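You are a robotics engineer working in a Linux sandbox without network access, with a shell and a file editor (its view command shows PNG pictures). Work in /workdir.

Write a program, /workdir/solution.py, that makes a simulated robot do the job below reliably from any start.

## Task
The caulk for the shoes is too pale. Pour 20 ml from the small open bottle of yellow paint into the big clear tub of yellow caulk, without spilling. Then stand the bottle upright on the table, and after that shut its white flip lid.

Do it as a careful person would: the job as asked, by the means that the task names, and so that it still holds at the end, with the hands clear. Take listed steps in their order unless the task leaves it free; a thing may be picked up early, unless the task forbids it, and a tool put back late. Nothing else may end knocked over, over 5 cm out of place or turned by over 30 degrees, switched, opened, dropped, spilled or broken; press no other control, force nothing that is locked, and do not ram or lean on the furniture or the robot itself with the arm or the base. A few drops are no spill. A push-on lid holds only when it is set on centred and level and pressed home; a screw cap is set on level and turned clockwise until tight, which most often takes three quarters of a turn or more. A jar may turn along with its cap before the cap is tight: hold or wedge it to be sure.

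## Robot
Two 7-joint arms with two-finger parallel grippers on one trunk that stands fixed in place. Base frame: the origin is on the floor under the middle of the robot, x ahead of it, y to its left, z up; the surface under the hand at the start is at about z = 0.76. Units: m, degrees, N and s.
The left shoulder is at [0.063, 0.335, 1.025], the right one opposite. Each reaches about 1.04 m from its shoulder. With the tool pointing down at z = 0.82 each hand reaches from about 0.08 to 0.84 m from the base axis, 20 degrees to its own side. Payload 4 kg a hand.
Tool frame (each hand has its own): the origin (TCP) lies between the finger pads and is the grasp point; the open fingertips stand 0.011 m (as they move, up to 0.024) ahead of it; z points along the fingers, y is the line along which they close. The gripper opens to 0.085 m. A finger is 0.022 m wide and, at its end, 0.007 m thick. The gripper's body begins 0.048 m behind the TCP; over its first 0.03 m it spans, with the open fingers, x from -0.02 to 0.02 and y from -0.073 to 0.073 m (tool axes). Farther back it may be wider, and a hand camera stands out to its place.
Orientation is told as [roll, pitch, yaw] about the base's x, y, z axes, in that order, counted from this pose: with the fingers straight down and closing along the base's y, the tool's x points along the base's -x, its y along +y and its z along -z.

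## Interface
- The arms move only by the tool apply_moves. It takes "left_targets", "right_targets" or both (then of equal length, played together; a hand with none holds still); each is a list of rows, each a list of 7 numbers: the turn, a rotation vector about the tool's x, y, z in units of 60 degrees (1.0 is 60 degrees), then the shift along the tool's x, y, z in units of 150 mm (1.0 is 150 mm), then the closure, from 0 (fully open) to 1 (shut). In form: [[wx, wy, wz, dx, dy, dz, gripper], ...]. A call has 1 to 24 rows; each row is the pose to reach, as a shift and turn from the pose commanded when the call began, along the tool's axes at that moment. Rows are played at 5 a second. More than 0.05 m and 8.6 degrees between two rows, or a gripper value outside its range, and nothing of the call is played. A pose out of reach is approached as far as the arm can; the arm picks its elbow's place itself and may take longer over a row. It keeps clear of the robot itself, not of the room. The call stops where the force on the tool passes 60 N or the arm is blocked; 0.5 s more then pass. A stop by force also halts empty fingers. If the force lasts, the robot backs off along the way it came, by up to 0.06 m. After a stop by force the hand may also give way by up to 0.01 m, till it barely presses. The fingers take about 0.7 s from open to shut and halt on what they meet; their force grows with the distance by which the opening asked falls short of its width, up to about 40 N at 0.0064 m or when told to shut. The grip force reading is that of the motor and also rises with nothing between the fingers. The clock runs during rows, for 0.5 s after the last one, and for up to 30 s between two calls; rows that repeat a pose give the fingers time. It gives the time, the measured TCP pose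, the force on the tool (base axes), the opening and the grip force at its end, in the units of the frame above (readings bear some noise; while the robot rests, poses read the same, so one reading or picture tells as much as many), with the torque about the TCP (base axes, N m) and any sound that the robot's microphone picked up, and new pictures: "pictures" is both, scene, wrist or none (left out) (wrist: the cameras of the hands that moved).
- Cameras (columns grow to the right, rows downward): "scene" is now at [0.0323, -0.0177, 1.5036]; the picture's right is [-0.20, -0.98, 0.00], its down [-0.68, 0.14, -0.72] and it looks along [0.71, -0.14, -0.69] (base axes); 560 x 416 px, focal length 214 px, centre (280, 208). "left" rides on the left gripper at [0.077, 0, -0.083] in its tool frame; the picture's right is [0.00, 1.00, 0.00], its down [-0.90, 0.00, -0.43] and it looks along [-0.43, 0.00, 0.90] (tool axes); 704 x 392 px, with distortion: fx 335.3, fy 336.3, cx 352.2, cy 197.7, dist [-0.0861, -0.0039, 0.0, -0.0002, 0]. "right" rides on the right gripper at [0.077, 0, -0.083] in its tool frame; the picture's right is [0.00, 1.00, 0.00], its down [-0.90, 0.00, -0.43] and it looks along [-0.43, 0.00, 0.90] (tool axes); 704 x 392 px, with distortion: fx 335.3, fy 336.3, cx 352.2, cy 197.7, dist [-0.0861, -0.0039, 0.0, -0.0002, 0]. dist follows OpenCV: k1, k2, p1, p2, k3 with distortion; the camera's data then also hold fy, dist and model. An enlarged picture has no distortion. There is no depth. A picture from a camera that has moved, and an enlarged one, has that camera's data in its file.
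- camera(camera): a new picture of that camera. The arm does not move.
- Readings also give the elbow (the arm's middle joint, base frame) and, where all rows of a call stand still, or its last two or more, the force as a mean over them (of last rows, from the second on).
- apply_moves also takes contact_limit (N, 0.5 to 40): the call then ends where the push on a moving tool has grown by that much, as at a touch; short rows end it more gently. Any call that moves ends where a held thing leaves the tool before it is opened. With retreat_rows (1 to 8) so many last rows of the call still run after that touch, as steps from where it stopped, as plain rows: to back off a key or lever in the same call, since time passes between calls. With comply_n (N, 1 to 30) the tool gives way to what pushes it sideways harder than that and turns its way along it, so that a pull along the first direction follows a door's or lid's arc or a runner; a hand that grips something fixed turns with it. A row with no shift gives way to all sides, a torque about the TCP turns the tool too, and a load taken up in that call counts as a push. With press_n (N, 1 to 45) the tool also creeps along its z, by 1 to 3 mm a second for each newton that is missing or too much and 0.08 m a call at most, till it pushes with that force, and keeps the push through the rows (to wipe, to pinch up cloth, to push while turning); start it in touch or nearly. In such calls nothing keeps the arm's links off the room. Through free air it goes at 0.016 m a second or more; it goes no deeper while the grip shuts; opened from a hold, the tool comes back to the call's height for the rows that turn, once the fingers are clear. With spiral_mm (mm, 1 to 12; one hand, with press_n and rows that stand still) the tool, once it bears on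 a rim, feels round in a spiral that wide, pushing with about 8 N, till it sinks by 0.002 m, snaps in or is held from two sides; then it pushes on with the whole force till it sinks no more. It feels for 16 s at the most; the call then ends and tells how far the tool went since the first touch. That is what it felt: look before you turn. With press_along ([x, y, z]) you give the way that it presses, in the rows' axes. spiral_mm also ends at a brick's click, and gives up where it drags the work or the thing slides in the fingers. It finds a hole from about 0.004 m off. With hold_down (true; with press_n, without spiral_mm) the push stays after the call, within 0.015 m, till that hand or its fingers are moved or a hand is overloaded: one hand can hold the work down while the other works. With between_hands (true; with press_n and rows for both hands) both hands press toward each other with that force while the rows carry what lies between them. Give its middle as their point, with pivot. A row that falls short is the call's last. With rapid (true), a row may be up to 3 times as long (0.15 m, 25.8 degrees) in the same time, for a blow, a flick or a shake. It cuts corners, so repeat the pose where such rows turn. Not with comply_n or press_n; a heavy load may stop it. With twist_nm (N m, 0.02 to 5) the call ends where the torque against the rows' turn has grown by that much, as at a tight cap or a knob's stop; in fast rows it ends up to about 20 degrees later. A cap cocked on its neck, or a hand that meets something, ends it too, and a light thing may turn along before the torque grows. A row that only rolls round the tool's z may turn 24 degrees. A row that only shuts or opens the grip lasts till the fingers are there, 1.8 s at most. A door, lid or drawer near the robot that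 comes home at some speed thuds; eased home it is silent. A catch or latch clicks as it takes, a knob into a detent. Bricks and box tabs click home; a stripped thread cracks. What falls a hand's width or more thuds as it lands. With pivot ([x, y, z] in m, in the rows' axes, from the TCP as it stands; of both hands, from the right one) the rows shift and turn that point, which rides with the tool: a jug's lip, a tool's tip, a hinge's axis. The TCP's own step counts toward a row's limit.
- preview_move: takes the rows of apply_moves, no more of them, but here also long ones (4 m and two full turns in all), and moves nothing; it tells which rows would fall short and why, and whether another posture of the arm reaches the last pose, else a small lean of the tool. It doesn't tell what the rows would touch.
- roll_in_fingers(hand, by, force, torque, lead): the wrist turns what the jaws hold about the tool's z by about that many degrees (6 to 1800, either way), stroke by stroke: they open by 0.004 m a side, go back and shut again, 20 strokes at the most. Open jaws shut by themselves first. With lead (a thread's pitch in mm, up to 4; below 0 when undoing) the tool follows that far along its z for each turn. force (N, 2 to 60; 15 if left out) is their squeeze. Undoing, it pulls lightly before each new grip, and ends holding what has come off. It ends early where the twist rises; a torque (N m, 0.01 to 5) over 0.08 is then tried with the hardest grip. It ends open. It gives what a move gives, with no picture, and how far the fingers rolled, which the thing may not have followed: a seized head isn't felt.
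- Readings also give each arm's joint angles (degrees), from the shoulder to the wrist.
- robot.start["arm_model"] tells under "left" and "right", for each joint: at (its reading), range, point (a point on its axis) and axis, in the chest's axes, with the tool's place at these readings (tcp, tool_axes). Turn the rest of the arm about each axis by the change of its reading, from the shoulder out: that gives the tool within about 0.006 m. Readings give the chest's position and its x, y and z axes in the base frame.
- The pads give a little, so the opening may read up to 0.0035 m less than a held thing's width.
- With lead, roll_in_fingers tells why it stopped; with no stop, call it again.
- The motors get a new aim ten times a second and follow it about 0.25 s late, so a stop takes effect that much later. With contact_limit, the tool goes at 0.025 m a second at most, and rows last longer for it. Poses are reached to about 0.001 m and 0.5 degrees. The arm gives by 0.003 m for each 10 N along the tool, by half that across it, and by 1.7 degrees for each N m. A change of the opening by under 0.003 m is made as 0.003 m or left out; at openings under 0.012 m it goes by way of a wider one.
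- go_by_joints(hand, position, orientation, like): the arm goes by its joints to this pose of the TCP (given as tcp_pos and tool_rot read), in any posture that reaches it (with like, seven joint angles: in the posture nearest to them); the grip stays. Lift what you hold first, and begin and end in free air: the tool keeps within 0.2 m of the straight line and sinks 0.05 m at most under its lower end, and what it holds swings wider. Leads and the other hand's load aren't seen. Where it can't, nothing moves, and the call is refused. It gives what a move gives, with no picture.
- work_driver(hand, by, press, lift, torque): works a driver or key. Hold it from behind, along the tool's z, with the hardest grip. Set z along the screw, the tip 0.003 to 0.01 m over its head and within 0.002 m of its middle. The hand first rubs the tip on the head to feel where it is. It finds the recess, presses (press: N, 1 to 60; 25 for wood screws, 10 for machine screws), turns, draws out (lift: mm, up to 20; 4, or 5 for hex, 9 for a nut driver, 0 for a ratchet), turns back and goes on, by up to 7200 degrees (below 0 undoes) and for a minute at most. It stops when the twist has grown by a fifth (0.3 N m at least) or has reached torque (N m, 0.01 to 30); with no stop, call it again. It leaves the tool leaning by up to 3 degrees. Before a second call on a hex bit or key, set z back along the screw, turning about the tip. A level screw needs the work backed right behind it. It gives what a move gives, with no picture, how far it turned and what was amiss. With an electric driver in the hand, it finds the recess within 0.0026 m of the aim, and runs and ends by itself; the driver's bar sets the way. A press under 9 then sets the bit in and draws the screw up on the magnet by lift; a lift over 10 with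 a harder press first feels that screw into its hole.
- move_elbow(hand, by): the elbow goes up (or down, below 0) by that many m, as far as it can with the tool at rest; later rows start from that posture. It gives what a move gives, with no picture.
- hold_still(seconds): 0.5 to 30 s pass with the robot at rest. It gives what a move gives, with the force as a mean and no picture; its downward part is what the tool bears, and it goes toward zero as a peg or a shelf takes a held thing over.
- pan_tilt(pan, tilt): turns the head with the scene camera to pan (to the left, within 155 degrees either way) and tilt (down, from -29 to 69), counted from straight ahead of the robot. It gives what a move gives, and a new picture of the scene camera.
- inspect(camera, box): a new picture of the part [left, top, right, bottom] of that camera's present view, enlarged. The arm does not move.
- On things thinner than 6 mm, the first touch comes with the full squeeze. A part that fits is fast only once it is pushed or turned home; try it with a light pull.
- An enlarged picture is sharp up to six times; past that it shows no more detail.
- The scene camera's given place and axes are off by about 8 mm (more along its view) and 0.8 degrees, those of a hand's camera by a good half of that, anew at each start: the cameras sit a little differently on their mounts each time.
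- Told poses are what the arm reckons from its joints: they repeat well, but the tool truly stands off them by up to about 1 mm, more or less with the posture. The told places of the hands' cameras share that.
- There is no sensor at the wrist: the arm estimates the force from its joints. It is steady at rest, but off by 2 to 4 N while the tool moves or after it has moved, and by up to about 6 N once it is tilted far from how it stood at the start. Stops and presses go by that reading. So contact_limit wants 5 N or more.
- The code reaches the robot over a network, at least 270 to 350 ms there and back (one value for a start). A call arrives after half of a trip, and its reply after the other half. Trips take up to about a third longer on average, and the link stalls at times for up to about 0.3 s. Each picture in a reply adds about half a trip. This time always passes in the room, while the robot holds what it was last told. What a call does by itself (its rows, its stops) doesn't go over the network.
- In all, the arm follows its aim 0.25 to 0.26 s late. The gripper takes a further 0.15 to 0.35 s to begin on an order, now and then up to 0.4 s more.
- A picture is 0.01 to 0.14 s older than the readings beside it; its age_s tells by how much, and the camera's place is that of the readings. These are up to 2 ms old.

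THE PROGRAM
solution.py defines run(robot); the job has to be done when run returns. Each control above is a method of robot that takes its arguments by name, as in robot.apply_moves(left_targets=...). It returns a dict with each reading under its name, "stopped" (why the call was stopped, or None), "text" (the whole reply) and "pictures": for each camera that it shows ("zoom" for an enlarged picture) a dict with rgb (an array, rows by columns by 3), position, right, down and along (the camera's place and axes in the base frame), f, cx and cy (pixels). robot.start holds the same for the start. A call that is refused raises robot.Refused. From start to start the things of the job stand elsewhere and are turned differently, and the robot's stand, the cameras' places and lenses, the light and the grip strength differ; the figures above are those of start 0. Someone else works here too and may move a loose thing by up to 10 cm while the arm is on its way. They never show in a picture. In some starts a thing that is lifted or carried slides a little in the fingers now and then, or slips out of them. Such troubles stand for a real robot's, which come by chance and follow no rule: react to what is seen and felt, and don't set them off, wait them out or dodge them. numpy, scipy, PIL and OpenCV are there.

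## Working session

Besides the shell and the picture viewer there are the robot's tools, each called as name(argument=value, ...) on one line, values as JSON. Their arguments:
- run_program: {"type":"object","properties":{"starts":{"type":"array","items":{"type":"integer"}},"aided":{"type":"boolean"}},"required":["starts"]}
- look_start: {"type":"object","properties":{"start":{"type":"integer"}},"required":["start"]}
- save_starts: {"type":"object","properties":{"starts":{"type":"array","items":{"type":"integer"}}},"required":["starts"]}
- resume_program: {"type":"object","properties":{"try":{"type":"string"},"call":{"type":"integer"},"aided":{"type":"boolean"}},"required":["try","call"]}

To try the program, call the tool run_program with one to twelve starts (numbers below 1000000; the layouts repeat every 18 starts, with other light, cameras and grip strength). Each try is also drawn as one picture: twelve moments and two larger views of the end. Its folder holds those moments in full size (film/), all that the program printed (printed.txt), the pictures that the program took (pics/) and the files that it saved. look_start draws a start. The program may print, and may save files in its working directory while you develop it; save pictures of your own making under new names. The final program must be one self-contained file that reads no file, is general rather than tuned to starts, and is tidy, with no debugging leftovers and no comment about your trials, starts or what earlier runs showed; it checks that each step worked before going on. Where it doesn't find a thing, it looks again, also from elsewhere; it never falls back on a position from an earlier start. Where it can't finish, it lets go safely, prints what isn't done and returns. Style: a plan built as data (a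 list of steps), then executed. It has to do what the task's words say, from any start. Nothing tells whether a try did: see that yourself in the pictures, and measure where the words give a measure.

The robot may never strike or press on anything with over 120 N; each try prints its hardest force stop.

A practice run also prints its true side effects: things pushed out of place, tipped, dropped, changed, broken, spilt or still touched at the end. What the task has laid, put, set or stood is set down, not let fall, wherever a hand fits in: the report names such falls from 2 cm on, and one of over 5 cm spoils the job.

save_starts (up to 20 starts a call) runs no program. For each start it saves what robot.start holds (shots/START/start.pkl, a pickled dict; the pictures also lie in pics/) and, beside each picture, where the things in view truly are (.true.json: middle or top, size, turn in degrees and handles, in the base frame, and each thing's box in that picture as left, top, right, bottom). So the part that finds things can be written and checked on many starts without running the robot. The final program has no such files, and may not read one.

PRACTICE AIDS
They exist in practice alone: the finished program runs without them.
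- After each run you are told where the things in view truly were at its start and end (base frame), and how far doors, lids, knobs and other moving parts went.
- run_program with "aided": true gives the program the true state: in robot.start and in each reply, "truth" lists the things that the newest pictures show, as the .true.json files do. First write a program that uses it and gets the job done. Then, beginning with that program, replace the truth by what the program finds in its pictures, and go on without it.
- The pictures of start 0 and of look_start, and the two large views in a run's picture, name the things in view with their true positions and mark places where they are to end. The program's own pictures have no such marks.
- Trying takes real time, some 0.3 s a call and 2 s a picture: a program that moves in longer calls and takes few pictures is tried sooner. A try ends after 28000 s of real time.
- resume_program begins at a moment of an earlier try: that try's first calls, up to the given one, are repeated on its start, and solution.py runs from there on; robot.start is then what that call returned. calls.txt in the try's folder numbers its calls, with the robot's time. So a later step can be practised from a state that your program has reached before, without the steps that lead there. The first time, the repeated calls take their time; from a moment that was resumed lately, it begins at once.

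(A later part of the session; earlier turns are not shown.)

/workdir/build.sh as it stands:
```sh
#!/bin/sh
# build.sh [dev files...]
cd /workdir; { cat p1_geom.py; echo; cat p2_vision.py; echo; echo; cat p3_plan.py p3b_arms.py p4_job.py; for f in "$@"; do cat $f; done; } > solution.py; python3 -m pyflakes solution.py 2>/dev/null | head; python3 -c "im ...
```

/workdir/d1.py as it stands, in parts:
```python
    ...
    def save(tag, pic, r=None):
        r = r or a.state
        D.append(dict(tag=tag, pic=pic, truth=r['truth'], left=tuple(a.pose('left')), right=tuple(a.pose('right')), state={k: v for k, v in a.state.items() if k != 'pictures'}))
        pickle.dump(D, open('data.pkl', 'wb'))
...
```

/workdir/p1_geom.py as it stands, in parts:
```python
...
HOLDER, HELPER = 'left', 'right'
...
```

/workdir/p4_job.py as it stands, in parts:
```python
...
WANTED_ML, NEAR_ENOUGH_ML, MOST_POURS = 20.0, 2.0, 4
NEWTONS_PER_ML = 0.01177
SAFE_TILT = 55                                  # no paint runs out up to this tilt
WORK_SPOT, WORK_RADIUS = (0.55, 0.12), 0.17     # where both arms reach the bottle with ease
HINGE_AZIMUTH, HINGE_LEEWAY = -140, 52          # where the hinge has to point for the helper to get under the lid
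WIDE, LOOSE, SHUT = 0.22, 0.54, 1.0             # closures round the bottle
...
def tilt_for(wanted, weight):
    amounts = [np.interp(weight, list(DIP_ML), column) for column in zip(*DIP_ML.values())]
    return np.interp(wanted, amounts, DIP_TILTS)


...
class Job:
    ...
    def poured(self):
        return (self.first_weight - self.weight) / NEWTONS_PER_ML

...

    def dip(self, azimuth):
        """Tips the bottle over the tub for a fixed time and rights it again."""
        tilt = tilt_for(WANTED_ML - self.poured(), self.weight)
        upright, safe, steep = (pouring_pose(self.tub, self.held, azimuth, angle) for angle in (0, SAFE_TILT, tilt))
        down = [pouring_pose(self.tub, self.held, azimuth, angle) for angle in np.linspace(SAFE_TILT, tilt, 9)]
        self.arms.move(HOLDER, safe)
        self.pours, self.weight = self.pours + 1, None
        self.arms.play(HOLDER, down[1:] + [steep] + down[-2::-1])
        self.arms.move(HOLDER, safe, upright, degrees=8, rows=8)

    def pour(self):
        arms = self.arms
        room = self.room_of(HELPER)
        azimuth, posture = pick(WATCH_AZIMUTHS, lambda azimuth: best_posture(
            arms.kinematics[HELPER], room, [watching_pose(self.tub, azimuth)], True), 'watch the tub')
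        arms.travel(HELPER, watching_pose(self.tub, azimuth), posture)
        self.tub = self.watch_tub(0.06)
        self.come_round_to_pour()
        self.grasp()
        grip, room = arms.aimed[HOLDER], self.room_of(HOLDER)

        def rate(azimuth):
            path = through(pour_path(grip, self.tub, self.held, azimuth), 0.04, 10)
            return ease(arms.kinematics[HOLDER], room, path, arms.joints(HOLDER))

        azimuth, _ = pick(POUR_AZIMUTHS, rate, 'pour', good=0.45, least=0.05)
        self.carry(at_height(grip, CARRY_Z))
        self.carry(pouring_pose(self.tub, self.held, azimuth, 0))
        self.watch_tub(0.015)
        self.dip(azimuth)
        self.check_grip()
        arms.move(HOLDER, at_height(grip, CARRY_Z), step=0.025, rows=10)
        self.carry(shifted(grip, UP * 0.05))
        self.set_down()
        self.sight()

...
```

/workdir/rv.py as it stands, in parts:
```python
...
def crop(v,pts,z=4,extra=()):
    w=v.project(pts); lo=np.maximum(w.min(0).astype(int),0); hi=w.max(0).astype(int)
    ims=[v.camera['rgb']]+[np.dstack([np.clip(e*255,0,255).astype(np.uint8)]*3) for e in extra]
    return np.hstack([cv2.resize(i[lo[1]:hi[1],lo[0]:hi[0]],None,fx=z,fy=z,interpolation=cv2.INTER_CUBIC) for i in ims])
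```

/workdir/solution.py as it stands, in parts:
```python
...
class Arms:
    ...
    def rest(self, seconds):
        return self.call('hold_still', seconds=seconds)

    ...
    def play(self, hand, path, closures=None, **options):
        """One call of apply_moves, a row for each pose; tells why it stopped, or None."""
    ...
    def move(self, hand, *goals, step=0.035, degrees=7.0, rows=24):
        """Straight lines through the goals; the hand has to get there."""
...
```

View /tmp/m.png

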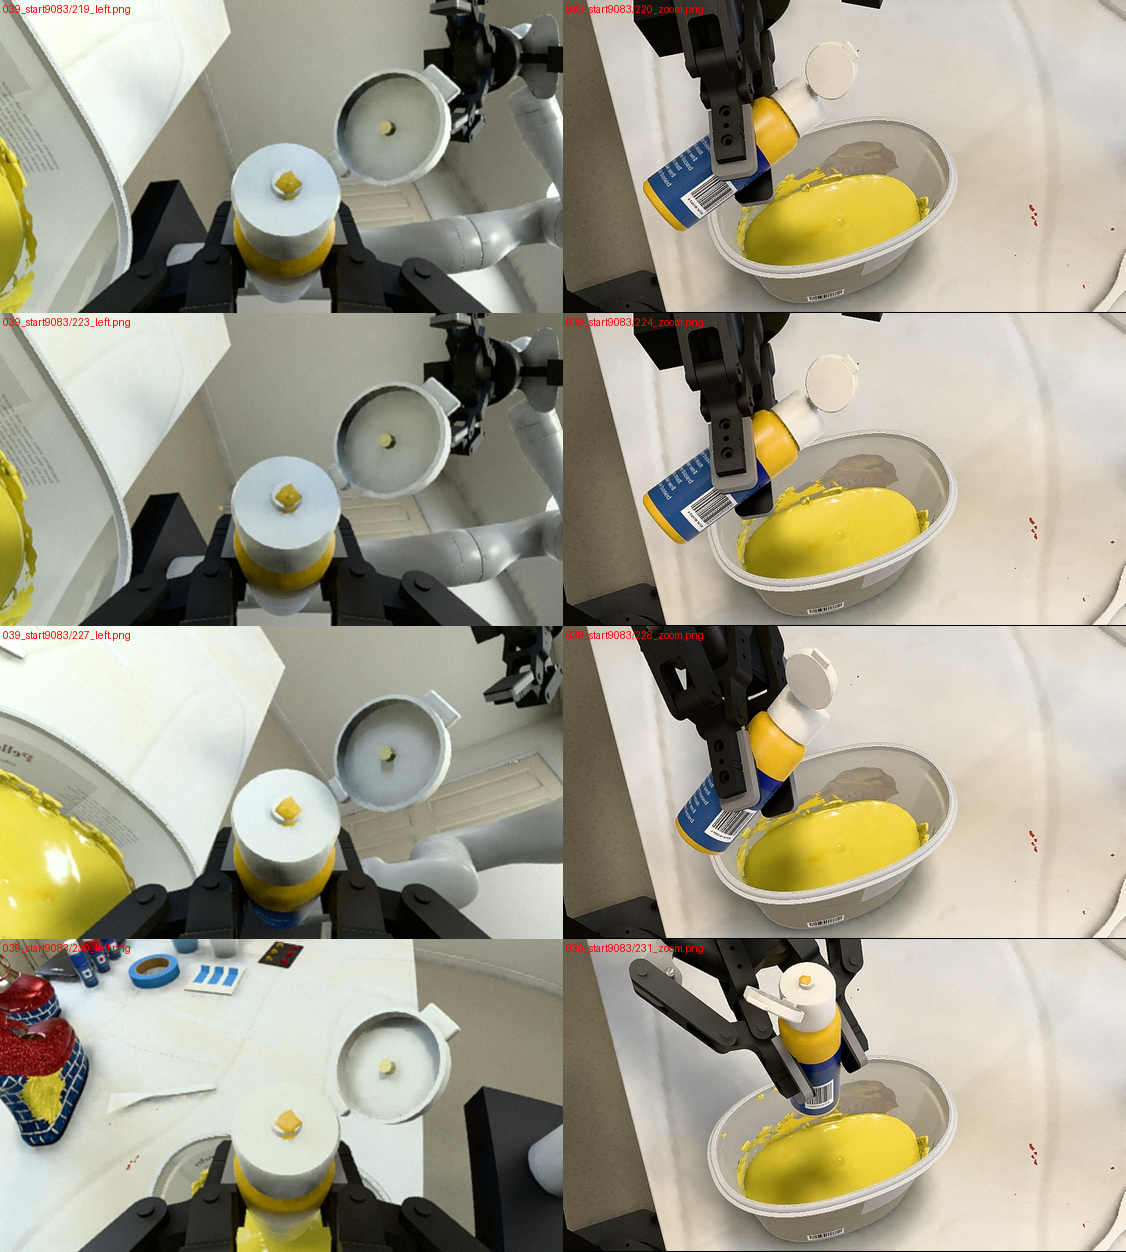

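```bash
cd /workdir && cp p4_job.py p4_job_036.bak && python3 - <<'EOF'
s=open('p4_job.py').read()
old=s[s.index("    def dip(self, azimuth):"):s.index("    def pour(self):")]
new='''    def dip(self, azimuth):
        """Tips the bottle over the tub for a fixed time, lets the last drops fall and rights it again."""
        tipped = partial(pouring_pose, self.tub, self.held, azimuth)
        tilts = np.linspace(SAFE_TILT, tilt_for(WANTED_ML - self.poured(), self.weight), 9)
        self.arms.move(HOLDER, tipped(SAFE_TILT))
        self.pours, self.weight = self.pours + 1, None
        self.arms.play(HOLDER, [tipped(tilt) for tilt in (*tilts[1:], *tilts[tilts > DRIP_TILT][::-1], DRIP_TILT)])
        self.arms.move(HOLDER, tipped(DRIP_TILT))
        self.arms.rest(DRIP_SECONDS)
        self.arms.move(HOLDER, tipped(SAFE_TILT), tipped(0), degrees=8, rows=8)

'''
s=s.replace(old,new)
s=s.replace("""SAFE_TILT = 55                                  # no paint runs out up to this tilt
""","""SAFE_TILT = 55                                  # no paint runs out up to this tilt
DRIP_TILT, DRIP_SECONDS = 81, 4.0               # the flow has ended here, and drops still fall clear of the fingers
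""")
open('p4_job.py','w').write(s)
EOF
./build.sh && diff final_036.py solution.py; grep -n "def through" -A16 p1_geom.py; python3 -c "
for s in (10008,10027,10046,10065,10084,10103,10122,10141,10160,10179,10198,10217): print(s%18,end=' ')"
```

```text
741a742
> DRIP_TILT, DRIP_SECONDS = 81, 4.0               # the flow has ended here, and drops still fall clear of the fingers
1102,1106c1103,1106
<         """Tips the bottle over the tub for a fixed time and rights it again."""
<         tilt = tilt_for(WANTED_ML - self.poured(), self.weight)
<         upright, safe, steep = (pouring_pose(self.tub, self.held, azimuth, angle) for angle in (0, SAFE_TILT, tilt))
<         down = [pouring_pose(self.tub, self.held, azimuth, angle) for angle in np.linspace(SAFE_TILT, tilt, 9)]
<         self.arms.move(HOLDER, safe)
---
>         """Tips the bottle over the tub for a fixed time, lets the last drops fall and rights it again."""
>         tipped = partial(pouring_pose, self.tub, self.held, azimuth)
>         tilts = np.linspace(SAFE_TILT, tilt_for(WANTED_ML - self.poured(), self.weight), 9)
>         self.arms.move(HOLDER, tipped(SAFE_TILT))
1108,1109c1108,1111
<         self.arms.play(HOLDER, down[1:] + [steep] + down[-2::-1])
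<         self.arms.move(HOLDER, safe, upright, degrees=8, rows=8)
---
>         self.arms.play(HOLDER, [tipped(tilt) for tilt in (*tilts[1:], *tilts[tilts > DRIP_TILT][::-1], DRIP_TILT)])
>         self.arms.move(HOLDER, tipped(DRIP_TILT))
>         self.arms.rest(DRIP_SECONDS)
>         self.arms.move(HOLDER, tipped(SAFE_TILT), tipped(0), degrees=8, rows=8)
95:def through(poses, step, degrees):
96-    """Poses along straight lines through the given ones, without the first."""
97-    path = []
98-    for a, b in zip(poses, poses[1:]):
99-        swing = turn_between(a.R, b.R)
100-        n = max(1, math.ceil(np.linalg.norm(b.p - a.p) / step), math.ceil(np.linalg.norm(swing) / degrees))
101-        for share in np.arange(1, n + 1) / n:
102-            path.append(Pose(a.p + (b.p - a.p) * share, cv2.Rodrigues(np.radians(swing) * share)[0] @ a.R))
103-    return path
104-
105-
106-class Kinematics:
107-    """The joints of one arm, in the base frame; angles in radians."""
108-
109-    def __init__(self, start, hand):
110-        model = start['arm_model'][hand]
111-        chest, origin = np.array(start['chest axes']).T, np.array(start['chest position'])
0 1 2 3 4 5 6 7 8 9 10 11 
```

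run_program(starts=[10008,10027,10046,10065,10084,10103,10122,10141,10160,10179,10198,10217])

```text
start 10008: the program ran to its end; ended at 463 s after 269 calls; force stops 0; side effects: none; picture: runs/040_start10008/film.png
truly, at the start (base frame, m): paint bottle middle [0.724, 0.074, 0.811], turned 16.0 degrees; ice cream tub middle [0.473, -0.16, 0.828], turned 104.0 degrees; craft table top [0.76, -0.025, 0.76], turned -90.0 degrees; flip lid middle [0.717, 0.099, 0.872], turned to 128.0 degrees (shut 0.0, open 150.0); plastic spatula middle [0.67, -0.233, 0.764], turned 27.0 degrees
truly, at the end (base frame, m): paint bottle middle [0.548, 0.092, 0.811], turned 132.0 degrees; ice cream tub middle [0.473, -0.16, 0.828], turned 104.0 degrees; craft table top [0.76, -0.025, 0.76], turned -90.0 degrees; flip lid middle [0.548, 0.092, 0.865], turned to -0.0 degrees (shut 0.0, open 150.0); gun trigger middle [0.693, 0.315, 0.779], turned to -0.0 degrees (shut 0.0, open 42.0); caulking gun middle [0.751, 0.285, 0.782], turned -43.0 degrees; plunger rod middle [0.712, 0.373, 0.789], slid to 0.1072 (shut 0.0, open 0.2); release tab middle [0.693, 0.389, 0.789], turned to -0.0 degrees (shut 0.0, open 10.0); half-used caulk cartridge middle [0.834, 0.255, 0.788], turned -43.0 degrees
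truly, parts that move: flip lid turns from 0 (shut) to 150 (open) degrees: 128 at the start, -0 to 128.6 on the way, -0 at the end; shoe strap turns from -58 (shut) to 70 (open) degrees: -58 at the start, -58 to -58 on the way, -58 at the end; release tab turns from 0 (shut) to 10 (open) degrees: -0 at the start, -0 to -0 on the way, -0 at the end; plunger rod slides from 0 (shut) to 200 (open) mm: 107.2 at the start, 107.2 to 107.2 on the way, 107.2 at the end; gun trigger turns from 0 (shut) to 42 (open) degrees: -0 at the start, -0 to -0 on the way, -0 at the end
Poured 18.9 ml, by weight.
The bottle stands upright with its lid shut.

start 10027: the program ran to its end; ended at 547 s after 330 calls; force stops 0; side effects: none; picture: runs/040_start10027/film.png
truly, at the start (base frame, m): paint bottle middle [0.788, -0.046, 0.811], turned 114.0 degrees; ice cream tub middle [0.461, -0.156, 0.828], turned 22.0 degrees; craft table top [0.76, -0.075, 0.76], turned -90.0 degrees; flip lid middle [0.764, -0.057, 0.872], turned to 128.0 degrees (shut 0.0, open 150.0)
truly, at the end (base frame, m): paint bottle middle [0.545, 0.079, 0.811], turned 132.0 degrees; ice cream tub middle [0.461, -0.156, 0.828], turned 22.0 degrees; craft table top [0.76, -0.075, 0.76], turned -90.0 degrees; flip lid middle [0.545, 0.08, 0.865], turned to -0.0 degrees (shut 0.0, open 150.0); gun trigger middle [0.693, 0.265, 0.779], turned to -0.0 degrees (shut 0.0, open 42.0); caulking gun middle [0.751, 0.235, 0.782], turned -43.0 degrees; release tab middle [0.693, 0.339, 0.789], turned to -0.0 degrees (shut 0.0, open 10.0); plunger rod middle [0.712, 0.323, 0.789], slid to 0.1072 (shut 0.0, open 0.2); half-used caulk cartridge middle [0.834, 0.205, 0.788], turned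 -44.0 degrees
truly, parts that move: flip lid turns from 0 (shut) to 150 (open) degrees: 128 at the start, -0 to 128.8 on the way, -0 at the end; shoe strap turns from -58 (shut) to 70 (open) degrees: -58 at the start, -58 to -58 on the way, -58 at the end; release tab turns from 0 (shut) to 10 (open) degrees: -0 at the start, -0 to -0 on the way, -0 at the end; plunger rod slides from 0 (shut) to 200 (open) mm: 107.2 at the start, 107.2 to 107.2 on the way, 107.2 at the end; gun trigger turns from 0 (shut) to 42 (open) degrees: -0 at the start, -0 to -0 on the way, -0 at the end
Poured 20.3 ml, by weight.
The bottle stands upright with its lid shut.

start 10046: the program ran to its end; ended at 517 s after 322 calls; force stops 0; side effects: none; picture: runs/040_start10046/film.png
truly, at the start (base frame, m): paint bottle middle [0.813, -0.089, 0.811], turned 132.0 degrees; ice cream tub middle [0.454, -0.108, 0.828], turned -139.0 degrees; craft table top [0.71, -0.075, 0.76], turned -90.0 degrees; flip lid middle [0.794, -0.107, 0.872], turned to 128.0 degrees (shut 0.0, open 150.0)
truly, at the end (base frame, m): paint bottle middle [0.58, 0.094, 0.811], turned 131.0 degrees; ice cream tub middle [0.454, -0.108, 0.828], turned -139.0 degrees; craft table top [0.71, -0.075, 0.76], turned -90.0 degrees; flip lid middle [0.58, 0.095, 0.865], turned to -0.0 degrees (shut 0.0, open 150.0); gun trigger middle [0.643, 0.265, 0.779], turned to -0.0 degrees (shut 0.0, open 42.0); caulking gun middle [0.701, 0.235, 0.782], turned -43.0 degrees; plunger rod middle [0.662, 0.323, 0.789], slid to 0.1072 (shut 0.0, open 0.2); release tab middle [0.643, 0.339, 0.789], turned to -0.0 degrees (shut 0.0, open 10.0); half-used caulk cartridge middle [0.784, 0.205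, 0.788], turned -44.0 degrees; shoe strap middle [0.795, -0.246, 0.892], turned to -58.0 degrees (shut -58.0, open 70.0)
truly, parts that move: flip lid turns from 0 (shut) to 150 (open) degrees: 128 at the start, -0 to 128.8 on the way, -0 at the end; shoe strap turns from -58 (shut) to 70 (open) degrees: -58 at the start, -58 to -58 on the way, -58 at the end; release tab turns from 0 (shut) to 10 (open) degrees: -0 at the start, -0 to -0 on the way, -0 at the end; plunger rod slides from 0 (shut) to 200 (open) mm: 107.2 at the start, 107.2 to 107.2 on the way, 107.2 at the end; gun trigger turns from 0 (shut) to 42 (open) degrees: -0 at the start, -0 to -0 on the way, -0 at the end; shoe strap turns from -58 (shut) to 70 (open) degrees: -58 at the start, -58 to -58 on the way, -58 at the end; shoe strap turns from -58 (shut) to 70 (open) degrees: -58 at the start, -58 to -58 on the way, -58 at the end
Poured 19.6 ml, by weight.
The bottle stands upright with its lid shut.

start 10065: the program ran to its end; ended at 535 s after 333 calls; force stops 0; side effects: none; picture: runs/040_start10065/film.png
truly, at the start (base frame, m): paint bottle middle [0.744, 0.016, 0.811], turned 69.0 degrees; ice cream tub middle [0.575, -0.001, 0.828], turned 172.0 degrees; craft table top [0.71, -0.025, 0.76], turned -90.0 degrees; flip lid middle [0.72, 0.025, 0.872], turned to 128.0 degrees (shut 0.0, open 150.0); plastic spatula middle [0.62, -0.233, 0.764], turned 27.0 degrees; shoe strap middle [0.795, -0.196, 0.892], turned to -58.0 degrees (shut -58.0, open 70.0)
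truly, at the end (base frame, m): paint bottle middle [0.528, 0.139, 0.811], turned 134.0 degrees; ice cream tub middle [0.575, -0.001, 0.828], turned 172.0 degrees; craft table top [0.71, -0.025, 0.76], turned -90.0 degrees; flip lid middle [0.528, 0.14, 0.865], turned to -0.0 degrees (shut 0.0, open 150.0); gun trigger middle [0.643, 0.315, 0.779], turned to -0.0 degrees (shut 0.0, open 42.0); caulking gun middle [0.701, 0.285, 0.782], turned -43.0 degrees; plunger rod middle [0.662, 0.373, 0.789], slid to 0.1072 (shut 0.0, open 0.2); release tab middle [0.643, 0.389, 0.789], turned to -0.0 degrees (shut 0.0, open 10.0); half-used caulk cartridge middle [0.784, 0.255, 0.788], turned -44.0 degrees
truly, parts that move: flip lid turns from 0 (shut) to 150 (open) degrees: 128 at the start, -0 to 128.7 on the way, -0 at the end; shoe strap turns from -58 (shut) to 70 (open) degrees: -58 at the start, -58 to -58 on the way, -58 at the end; release tab turns from 0 (shut) to 10 (open) degrees: -0 at the start, -0 to -0 on the way, -0 at the end; plunger rod slides from 0 (shut) to 200 (open) mm: 107.2 at the start, 107.2 to 107.2 on the way, 107.2 at the end; gun trigger turns from 0 (shut) to 42 (open) degrees: -0 at the start, -0 to -0 on the way, -0 at the end
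Poured 19.4 ml, by weight.
The bottle stands upright with its lid shut.

start 10084: the program ran to its end; ended at 480 s after 335 calls; force stops 0; side effects: none; picture: runs/040_start10084/film.png
truly, at the start (base frame, m): paint bottle middle [0.761, -0.04, 0.811], turned 155.0 degrees; ice cream tub middle [0.559, -0.031, 0.828], turned -144.0 degrees; craft table top [0.71, -0.025, 0.76], turned -90.0 degrees; flip lid middle [0.75, -0.063, 0.872], turned to 128.0 degrees (shut 0.0, open 150.0); plastic spatula middle [0.62, -0.233, 0.764], turned 27.0 degrees
truly, at the end (base frame, m): paint bottle middle [0.554, 0.134, 0.811], turned 133.0 degrees; ice cream tub middle [0.559, -0.031, 0.828], turned -144.0 degrees; craft table top [0.71, -0.025, 0.76], turned -90.0 degrees; flip lid middle [0.554, 0.134, 0.865], turned to -0.0 degrees (shut 0.0, open 150.0); gun trigger middle [0.643, 0.315, 0.779], turned to -0.0 degrees (shut 0.0, open 42.0); caulking gun middle [0.701, 0.285, 0.782], turned -43.0 degrees; plunger rod middle [0.662, 0.373, 0.789], slid to 0.1072 (shut 0.0, open 0.2); release tab middle [0.643, 0.389, 0.789], turned to -0.0 degrees (shut 0.0, open 10.0); half-used caulk cartridge middle [0.784, 0.255, 0.788], turned -43.0 degrees; shoe strap middle [0.795, -0.196, 0.892], turned to -58.0 degrees (shut -58.0, open 70.0)
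truly, parts that move: flip lid turns from 0 (shut) to 150 (open) degrees: 128 at the start, -0 to 128.7 on the way, -0 at the end; shoe strap turns from -58 (shut) to 70 (open) degrees: -58 at the start, -58 to -58 on the way, -58 at the end; release tab turns from 0 (shut) to 10 (open) degrees: -0 at the start, -0 to -0 on the way, -0 at the end; plunger rod slides from 0 (shut) to 200 (open) mm: 107.2 at the start, 107.2 to 107.2 on the way, 107.2 at the end; gun trigger turns from 0 (shut) to 42 (open) degrees: -0 at the start, -0 to -0 on the way, -0 at the end; shoe strap turns from -58 (shut) to 70 (open) degrees: -58 at the start, -58 to -58 on the way, -58 at the end; shoe strap turns from -58 (shut) to 70 (open) degrees: -58 at the start, -58 to -58 on the way, -58 at the end
Poured 20.1 ml, by weight.
The bottle stands upright with its lid shut.

start 10103: the program ran to its end; ended at 563 s after 318 calls; force stops 0; side effects: none; picture: runs/040_start10103/film.png
truly, at the start (base frame, m): paint bottle middle [0.64, 0.039, 0.811], turned 84.0 degrees; ice cream tub middle [0.49, -0.019, 0.828], turned -154.0 degrees; craft table top [0.71, -0.025, 0.76], turned -90.0 degrees; flip lid middle [0.614, 0.042, 0.872], turned to 128.0 degrees (shut 0.0, open 150.0)
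truly, at the end (base frame, m): paint bottle middle [0.524, 0.154, 0.811], turned 131.0 degrees; ice cream tub middle [0.49, -0.019, 0.828], turned -154.0 degrees; craft table top [0.71, -0.025, 0.76], turned -90.0 degrees; flip lid middle [0.525, 0.154, 0.865], turned to -0.0 degrees (shut 0.0, open 150.0); gun trigger middle [0.643, 0.315, 0.779], turned to -0.0 degrees (shut 0.0, open 42.0); caulking gun middle [0.701, 0.285, 0.782], turned -43.0 degrees; plunger rod middle [0.662, 0.373, 0.789], slid to 0.1072 (shut 0.0, open 0.2); release tab middle [0.643, 0.389, 0.789], turned to -0.0 degrees (shut 0.0, open 10.0); half-used caulk cartridge middle [0.784, 0.255, 0.788], turned -43.0 degrees
truly, parts that move: flip lid turns from 0 (shut) to 150 (open) degrees: 128 at the start, -0 to 128.5 on the way, -0 at the end; shoe strap turns from -58 (shut) to 70 (open) degrees: -58 at the start, -58 to -58 on the way, -58 at the end; release tab turns from 0 (shut) to 10 (open) degrees: -0 at the start, -0 to -0 on the way, -0 at the end; plunger rod slides from 0 (shut) to 200 (open) mm: 107.2 at the start, 107.2 to 107.2 on the way, 107.2 at the end; gun trigger turns from 0 (shut) to 42 (open) degrees: -0 at the start, -0 to -0 on the way, -0 at the end
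Could not bring the bottle to a clear spot yet: the bottle slid down to the table.
Poured 19.3 ml, by weight.
The bottle stands upright with its lid shut.

start 10122: the program ran to its end; ended at 459 s after 281 calls; force stops 0; side effects: none; picture: runs/040_start10122/film.png
truly, at the start (base frame, m): paint bottle middle [0.663, 0.087, 0.811], turned 170.0 degrees; ice cream tub middle [0.353, 0.021, 0.828], turned -12.0 degrees; craft table top [0.71, -0.025, 0.76], turned -90.0 degrees; flip lid middle [0.659, 0.062, 0.872], turned to 128.0 degrees (shut 0.0, open 150.0); plastic spatula middle [0.62, -0.233, 0.764], turned 27.0 degrees; shoe strap middle [0.795, -0.196, 0.892], turned to -58.0 degrees (shut -58.0, open 70.0)
truly, at the end (base frame, m): paint bottle middle [0.677, 0.084, 0.811], turned 178.0 degrees; ice cream tub middle [0.353, 0.021, 0.828], turned -12.0 degrees; craft table top [0.71, -0.025, 0.76], turned -90.0 degrees; flip lid middle [0.677, 0.084, 0.865], turned to -0.0 degrees (shut 0.0, open 150.0); caulking gun middle [0.701, 0.285, 0.782], turned -43.0 degrees; caulked platform shoe middle [0.791, -0.187, 0.866], turned -66.0 degrees; gun trigger middle [0.643, 0.315, 0.779], turned to -0.0 degrees (shut 0.0, open 42.0); half-used caulk cartridge middle [0.784, 0.255, 0.788], turned -43.0 degrees; plunger rod middle [0.662, 0.373, 0.789], slid to 0.1072 (shut 0.0, open 0.2); release tab middle [0.643, 0.389, 0.789], turned to -0.0 degrees (shut 0.0, open 10.0); clear square lid middle [0.86, 0.08, 0.763], turned -68.0 degrees; jar cap middle [0.967, -0.001, 0.825], turned -88.0 degrees; plastic spatula middle [0.62, -0.233, 0.764], turned 27.0 degrees; plastic spoon middle [0.883, 0.125, 0.766], turned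 -19.0 degrees; square bead jar middle [0.967, -0.001, 0.794], turned -88.0 degrees
truly, parts that move: flip lid turns from 0 (shut) to 150 (open) degrees: 128 at the start, -0 to 128.5 on the way, -0 at the end; shoe strap turns from -58 (shut) to 70 (open) degrees: -58 at the start, -58 to -58 on the way, -58 at the end; release tab turns from 0 (shut) to 10 (open) degrees: -0 at the start, -0 to -0 on the way, -0 at the end; plunger rod slides from 0 (shut) to 200 (open) mm: 107.2 at the start, 107.2 to 107.2 on the way, 107.2 at the end; gun trigger turns from 0 (shut) to 42 (open) degrees: -0 at the start, -0 to -0 on the way, -0 at the end
Poured 20.6 ml, by weight.
The bottle stands upright with its lid shut.

start 10141: the program ran to its end; ended at 465 s after 305 calls; force stops 0; side effects: none; picture: runs/040_start10141/film.png
truly, at the start (base frame, m): paint bottle middle [0.54, -0.005, 0.811], turned -177.0 degrees; ice cream tub middle [0.345, 0.027, 0.828], turned -3.0 degrees; craft table top [0.66, -0.075, 0.76], turned -90.0 degrees; flip lid middle [0.542, -0.031, 0.872], turned to 128.0 degrees (shut 0.0, open 150.0); plastic spatula middle [0.57, -0.283, 0.764], turned 27.0 degrees; shoe strap middle [0.745, -0.246, 0.892], turned to -58.0 degrees (shut -58.0, open 70.0); caulked platform shoe middle [0.741, -0.237, 0.866], turned -66.0 degrees
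truly, at the end (base frame, m): paint bottle middle [0.535, 0.082, 0.811], turned 178.0 degrees; ice cream tub middle [0.345, 0.027, 0.828], turned -3.0 degrees; craft table top [0.66, -0.075, 0.76], turned -90.0 degrees; flip lid middle [0.535, 0.083, 0.865], turned to -0.0 degrees (shut 0.0, open 150.0); gun trigger middle [0.593, 0.265, 0.779], turned to -0.0 degrees (shut 0.0, open 42.0); caulking gun middle [0.651, 0.235, 0.782], turned -43.0 degrees; plunger rod middle [0.612, 0.323, 0.789], slid to 0.1072 (shut 0.0, open 0.2); release tab middle [0.593, 0.339, 0.789], turned to -0.0 degrees (shut 0.0, open 10.0); half-used caulk cartridge middle [0.734, 0.205, 0.788], turned -43.0 degrees; caulked platform shoe middle [0.741, -0.237, 0.866], turned -66.0 degrees; plastic spatula middle [0.57, -0.283, 0.764], turned 27.0 degrees; clear square lid middle [0.81, 0.03, 0.763], turned -68.0 degrees
truly, parts that move: flip lid turns from 0 (shut) to 150 (open) degrees: 128 at the start, -0 to 128.6 on the way, -0 at the end; shoe strap turns from -58 (shut) to 70 (open) degrees: -58 at the start, -58 to -58 on the way, -58 at the end; release tab turns from 0 (shut) to 10 (open) degrees: -0 at the start, -0 to -0 on the way, -0 at the end; plunger rod slides from 0 (shut) to 200 (open) mm: 107.2 at the start, 107.2 to 107.2 on the way, 107.2 at the end; gun trigger turns from 0 (shut) to 42 (open) degrees: -0 at the start, -0 to -0 on the way, -0 at the end
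Poured 19.3 ml, by weight.
The bottle stands upright with its lid shut.

start 10160: the program ran to its end; ended at 552 s after 323 calls; force stops 0; side effects: none; picture: runs/040_start10160/film.png
truly, at the start (base frame, m): paint bottle middle [0.729, -0.025, 0.811], turned -125.0 degrees; ice cream tub middle [0.56, -0.055, 0.828], turned 104.0 degrees; craft table top [0.71, -0.025, 0.76], turned -90.0 degrees; flip lid middle [0.75, -0.04, 0.872], turned to 128.0 degrees (shut 0.0, open 150.0); gun trigger middle [0.643, 0.315, 0.779], turned to -0.0 degrees (shut 0.0, open 42.0); plastic spatula middle [0.62, -0.233, 0.764], turned 27.0 degrees; caulking gun middle [0.701, 0.285, 0.782], turned -43.0 degrees; release tab middle [0.643, 0.389, 0.789], turned to -0.0 degrees (shut 0.0, open 10.0); plunger rod middle [0.662, 0.373, 0.789], slid to 0.1072 (shut 0.0, open 0.2)
truly, at the end (base frame, m): paint bottle middle [0.502, 0.14, 0.811], turned 148.0 degrees; ice cream tub middle [0.56, -0.055, 0.828], turned 104.0 degrees; craft table top [0.71, -0.025, 0.76], turned -90.0 degrees; flip lid middle [0.502, 0.141, 0.865], turned to -0.0 degrees (shut 0.0, open 150.0); gun trigger middle [0.643, 0.315, 0.779], turned to -0.0 degrees (shut 0.0, open 42.0); caulking gun middle [0.701, 0.285, 0.782], turned -43.0 degrees; release tab middle [0.643, 0.389, 0.789], turned to -0.0 degrees (shut 0.0, open 10.0); plunger rod middle [0.662, 0.373, 0.789], slid to 0.1072 (shut 0.0, open 0.2); half-used caulk cartridge middle [0.784, 0.255, 0.788], turned -44.0 degrees
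truly, parts that move: flip lid turns from 0 (shut) to 150 (open) degrees: 128 at the start, -0 to 128.8 on the way, -0 at the end; gun trigger turns from 0 (shut) to 42 (open) degrees: -0 at the start, -0 to -0 on the way, -0 at the end; release tab turns from 0 (shut) to 10 (open) degrees: -0 at the start, -0 to -0 on the way, -0 at the end; plunger rod slides from 0 (shut) to 200 (open) mm: 107.2 at the start, 107.2 to 107.2 on the way, 107.2 at the end; shoe strap turns from -58 (shut) to 70 (open) degrees: -58 at the start, -58 to -58 on the way, -58 at the end; shoe strap turns from -58 (shut) to 70 (open) degrees: -58 at the start, -58 to -58 on the way, -58 at the end; shoe strap turns from -58 (shut) to 70 (open) degrees: -58 at the start, -58 to -58 on the way, -58 at the end
Poured 20.0 ml, by weight.
The bottle stands upright with its lid shut.

start 10179: the program ran to its end; ended at 499 s after 288 calls; force stops 0; side effects: none; picture: runs/040_start10179/film.png
truly, at the start (base frame, m): paint bottle middle [0.627, -0.084, 0.811], turned -6.0 degrees; ice cream tub middle [0.361, -0.121, 0.828], turned 126.0 degrees; craft table top [0.71, -0.125, 0.76], turned -90.0 degrees; flip lid middle [0.63, -0.058, 0.872], turned to 128.0 degrees (shut 0.0, open 150.0)
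truly, at the end (base frame, m): paint bottle middle [0.556, 0.09, 0.811], turned 132.0 degrees; ice cream tub middle [0.361, -0.121, 0.828], turned 126.0 degrees; craft table top [0.71, -0.125, 0.76], turned -90.0 degrees; flip lid middle [0.556, 0.09, 0.865], turned to -0.0 degrees (shut 0.0, open 150.0); gun trigger middle [0.643, 0.215, 0.779], turned to -0.0 degrees (shut 0.0, open 42.0); caulking gun middle [0.701, 0.185, 0.782], turned -43.0 degrees; release tab middle [0.643, 0.289, 0.789], turned to -0.0 degrees (shut 0.0, open 10.0); plunger rod middle [0.662, 0.273, 0.789], slid to 0.1072 (shut 0.0, open 0.2); half-used caulk cartridge middle [0.784, 0.155, 0.788], turned -43.0 degrees; hot glue stick middle [0.712, 0.502, 0.843], turned -29.0 degrees; hot glue stick middle [0.7, 0.508, 0.843], turned -29.0 degrees
truly, parts that move: flip lid turns from 0 (shut) to 150 (open) degrees: 128 at the start, -0 to 128.5 on the way, -0 at the end; shoe strap turns from -58 (shut) to 70 (open) degrees: -58 at the start, -58 to -58 on the way, -58 at the end; release tab turns from 0 (shut) to 10 (open) degrees: -0 at the start, -0 to -0 on the way, -0 at the end; plunger rod slides from 0 (shut) to 200 (open) mm: 107.2 at the start, 107.2 to 107.2 on the way, 107.2 at the end; gun trigger turns from 0 (shut) to 42 (open) degrees: -0 at the start, -0 to -0 on the way, -0 at the end
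Poured 20.2 ml, by weight.
The bottle stands upright with its lid shut.

start 10198: the program ran to its end; ended at 545 s after 416 calls; force stops 0; side effects: none; picture: runs/040_start10198/film.png
truly, at the start (base frame, m): paint bottle middle [0.767, -0.042, 0.811], turned 55.0 degrees; ice cream tub middle [0.322, -0.081, 0.828], turned 46.0 degrees; craft table top [0.66, -0.025, 0.76], turned -90.0 degrees; flip lid middle [0.746, -0.027, 0.872], turned to 128.0 degrees (shut 0.0, open 150.0); plastic spatula middle [0.57, -0.233, 0.764], turned 27.0 degrees; shoe strap middle [0.745, -0.196, 0.892], turned to -58.0 degrees (shut -58.0, open 70.0); gun trigger middle [0.593, 0.315, 0.779], turned to -0.0 degrees (shut 0.0, open 42.0); caulking gun middle [0.651, 0.285, 0.782], turned -43.0 degrees; release tab middle [0.593, 0.389, 0.789], turned to -0.0 degrees (shut 0.0, open 10.0); plunger rod middle [0.612, 0.373, 0.789], slid to 0.1072 (shut 0.0, open 0.2); caulked platform shoe middle [0.741, -0.187, 0.866], turned -66.0 degrees
truly, at the end (base frame, m): paint bottle middle [0.524, 0.077, 0.811], turned 131.0 degrees; ice cream tub middle [0.322, -0.081, 0.828], turned 46.0 degrees; craft table top [0.66, -0.025, 0.76], turned -90.0 degrees; flip lid middle [0.524, 0.077, 0.865], turned to -0.0 degrees (shut 0.0, open 150.0); gun trigger middle [0.593, 0.315, 0.779], turned to -0.0 degrees (shut 0.0, open 42.0); caulking gun middle [0.651, 0.285, 0.782], turned -43.0 degrees; half-used caulk cartridge middle [0.734, 0.255, 0.788], turned -44.0 degrees; plunger rod middle [0.612, 0.373, 0.789], slid to 0.1072 (shut 0.0, open 0.2); release tab middle [0.593, 0.389, 0.789], turned to -0.0 degrees (shut 0.0, open 10.0); shoe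 strap middle [0.745, -0.196, 0.892], turned to -58.0 degrees (shut -58.0, open 70.0); plastic spatula middle [0.57, -0.233, 0.764], turned 27.0 degrees; caulked platform shoe middle [0.741, -0.187, 0.866], turned -66.0 degrees; clear square lid middle [0.81, 0.08, 0.763], turned -68.0 degrees
truly, parts that move: flip lid turns from 0 (shut) to 150 (open) degrees: 128 at the start, -0 to 128.6 on the way, -0 at the end; shoe strap turns from -58 (shut) to 70 (open) degrees: -58 at the start, -58 to -58 on the way, -58 at the end; gun trigger turns from 0 (shut) to 42 (open) degrees: -0 at the start, -0 to -0 on the way, -0 at the end; release tab turns from 0 (shut) to 10 (open) degrees: -0 at the start, -0 to -0 on the way, -0 at the end; plunger rod slides from 0 (shut) to 200 (open) mm: 107.2 at the start, 107.2 to 107.2 on the way, 107.2 at the end; shoe strap turns from -58 (shut) to 70 (open) degrees: -58 at the start, -58 to -58 on the way, -58 at the end; shoe strap turns from -58 (shut) to 70 (open) degrees: -58 at the start, -58 to -58 on the way, -58 at the end
Poured 20.3 ml, by weight.
The bottle stands upright with its lid shut.

start 10217: the program ran to its end; ended at 558 s after 378 calls; force stops 0; side effects: none; picture: runs/040_start10217/film.png
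truly, at the start (base frame, m): paint bottle middle [0.763, 0.01, 0.811], turned 39.0 degrees; ice cream tub middle [0.449, -0.146, 0.828], turned -180.0 degrees; craft table top [0.76, -0.075, 0.76], turned -90.0 degrees; flip lid middle [0.747, 0.03, 0.872], turned to 128.0 degrees (shut 0.0, open 150.0)
truly, at the end (base frame, m): paint bottle middle [0.553, 0.094, 0.811], turned 132.0 degrees; ice cream tub middle [0.449, -0.146, 0.828], turned -180.0 degrees; craft table top [0.76, -0.075, 0.76], turned -90.0 degrees; flip lid middle [0.554, 0.094, 0.865], turned to -0.0 degrees (shut 0.0, open 150.0); gun trigger middle [0.693, 0.265, 0.779], turned to -0.0 degrees (shut 0.0, open 42.0); caulking gun middle [0.751, 0.235, 0.782], turned -43.0 degrees; release tab middle [0.693, 0.339, 0.789], turned to -0.0 degrees (shut 0.0, open 10.0); plunger rod middle [0.712, 0.323, 0.789], slid to 0.1072 (shut 0.0, open 0.2); half-used caulk cartridge middle [0.834, 0.205, 0.788], turned -44.0 degrees
truly, parts that move: flip lid turns from 0 (shut) to 150 (open) degrees: 128 at the start, -0 to 128.9 on the way, -0 at the end; shoe strap turns from -58 (shut) to 70 (open) degrees: -58 at the start, -58 to -58 on the way, -58 at the end; release tab turns from 0 (shut) to 10 (open) degrees: -0 at the start, -0 to -0 on the way, -0 at the end; plunger rod slides from 0 (shut) to 200 (open) mm: 107.2 at the start, 107.2 to 107.2 on the way, 107.2 at the end; gun trigger turns from 0 (shut) to 42 (open) degrees: -0 at the start, -0 to -0 on the way, -0 at the end
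Poured 20.5 ml, by weight.
The bottle stands upright with its lid shut.
```

```bash
cd /workdir && cp solution.py final_040.py && python3 - <<'EOF'
import glob
from PIL import Image, ImageDraw
dirs=sorted(glob.glob('runs/040_start*'))
W=Image.new('RGB',(400*4,300*3))
for k,d in enumerate(dirs):
    f=sorted(glob.glob(d+'/pics/*_left.png'))[-1]
    im=Image.open(f).convert('RGB').crop((152,92,552,392))
    ImageDraw.Draw(im).text((3,3),d[-5:],fill=(255,0,0))
    W.paste(im,(400*(k%4),300*(k//4)))
W.save('/tmp/m.png')
EOF
ls runs/040_start10008/film
```

```text
00_0s.png
01_39s.png
02_55s.png
03_78s.png
04_101s.png
05_137s.png
06_163s.png
07_203s.png
08_255s.png
09_322s.png
10_379s.png
11_463s.png
```

View /tmp/m.png

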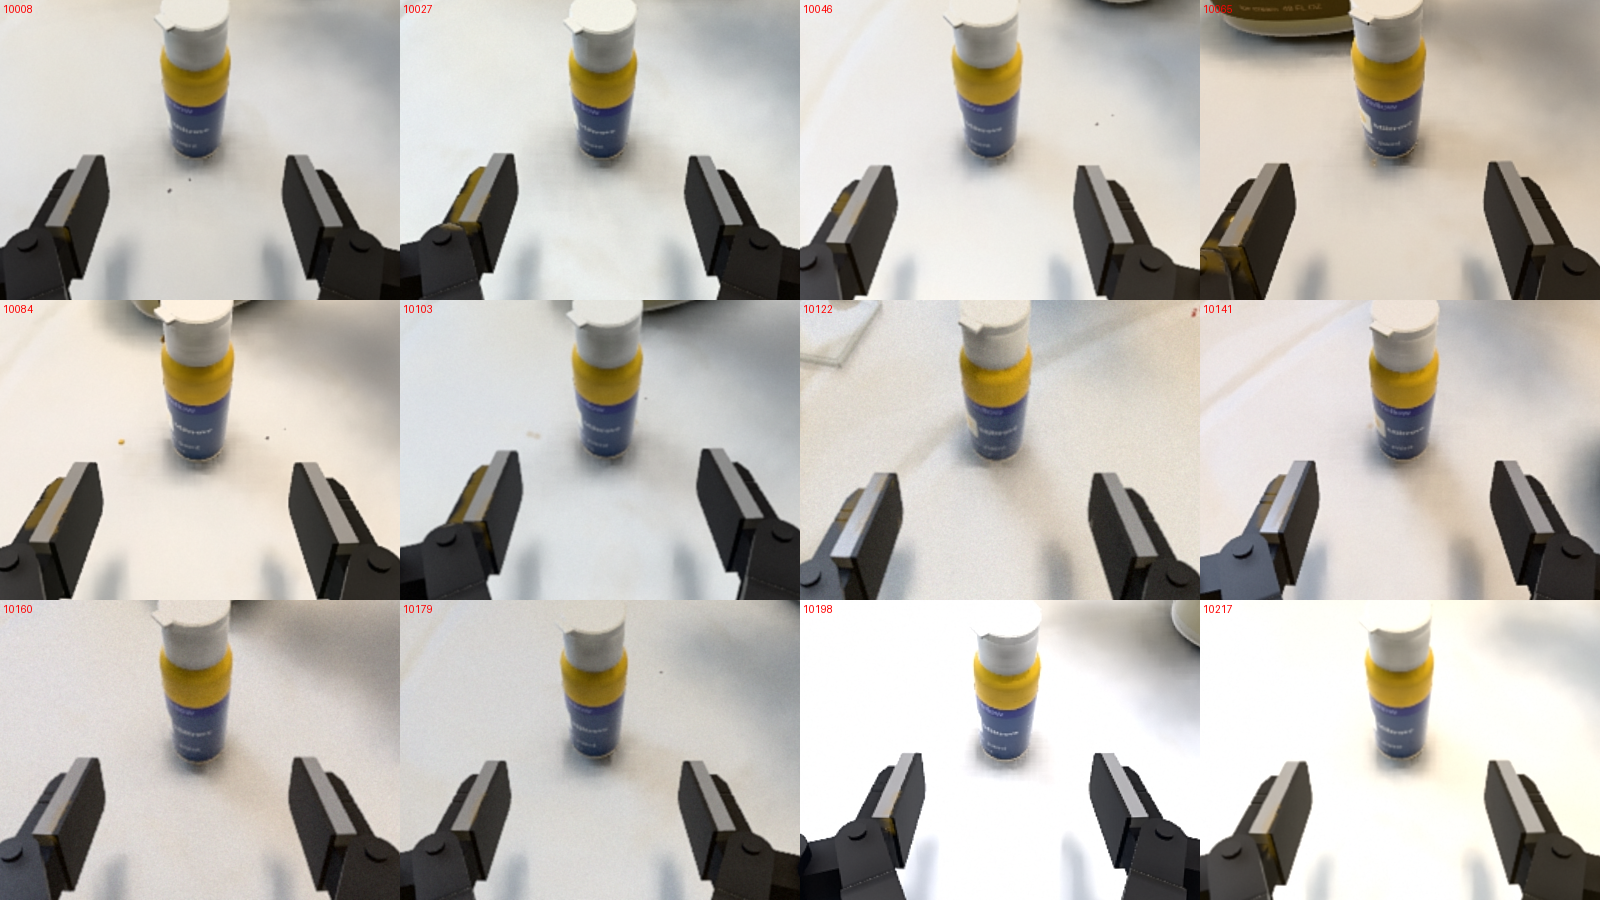

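```bash
cd /workdir && python3 - <<'EOF'
import glob, json, numpy as np
from PIL import Image, ImageDraw
rows=[]
for s in (10027,10065,10084,10103,10160):
    d=f'runs/040_start{s}'
    fs=sorted(glob.glob(d+'/pics/*.png'))
    last_right=max(i for i,f in enumerate(fs) if f.endswith('right.png'))
    before=[f for f in fs[:last_right] if f.endswith('left.png')][-1]
    after=[f for f in fs[last_right:] if f.endswith('left.png')][:4]
    rows.append([before]+after)
W=Image.new('RGB',(5*300,len(rows)*260))
for r,row in enumerate(rows):
    for c,f in enumerate(row):
        im=Image.open(f).convert('RGB').crop((180,132,480,392))
        ImageDraw.Draw(im).text((3,3),f[14:19]+' '+f[-12:],fill=(255,0,0))
        W.paste(im,(300*c,260*r))
W.save('/tmp/m.png')
EOF
```

```text
(no output)
```

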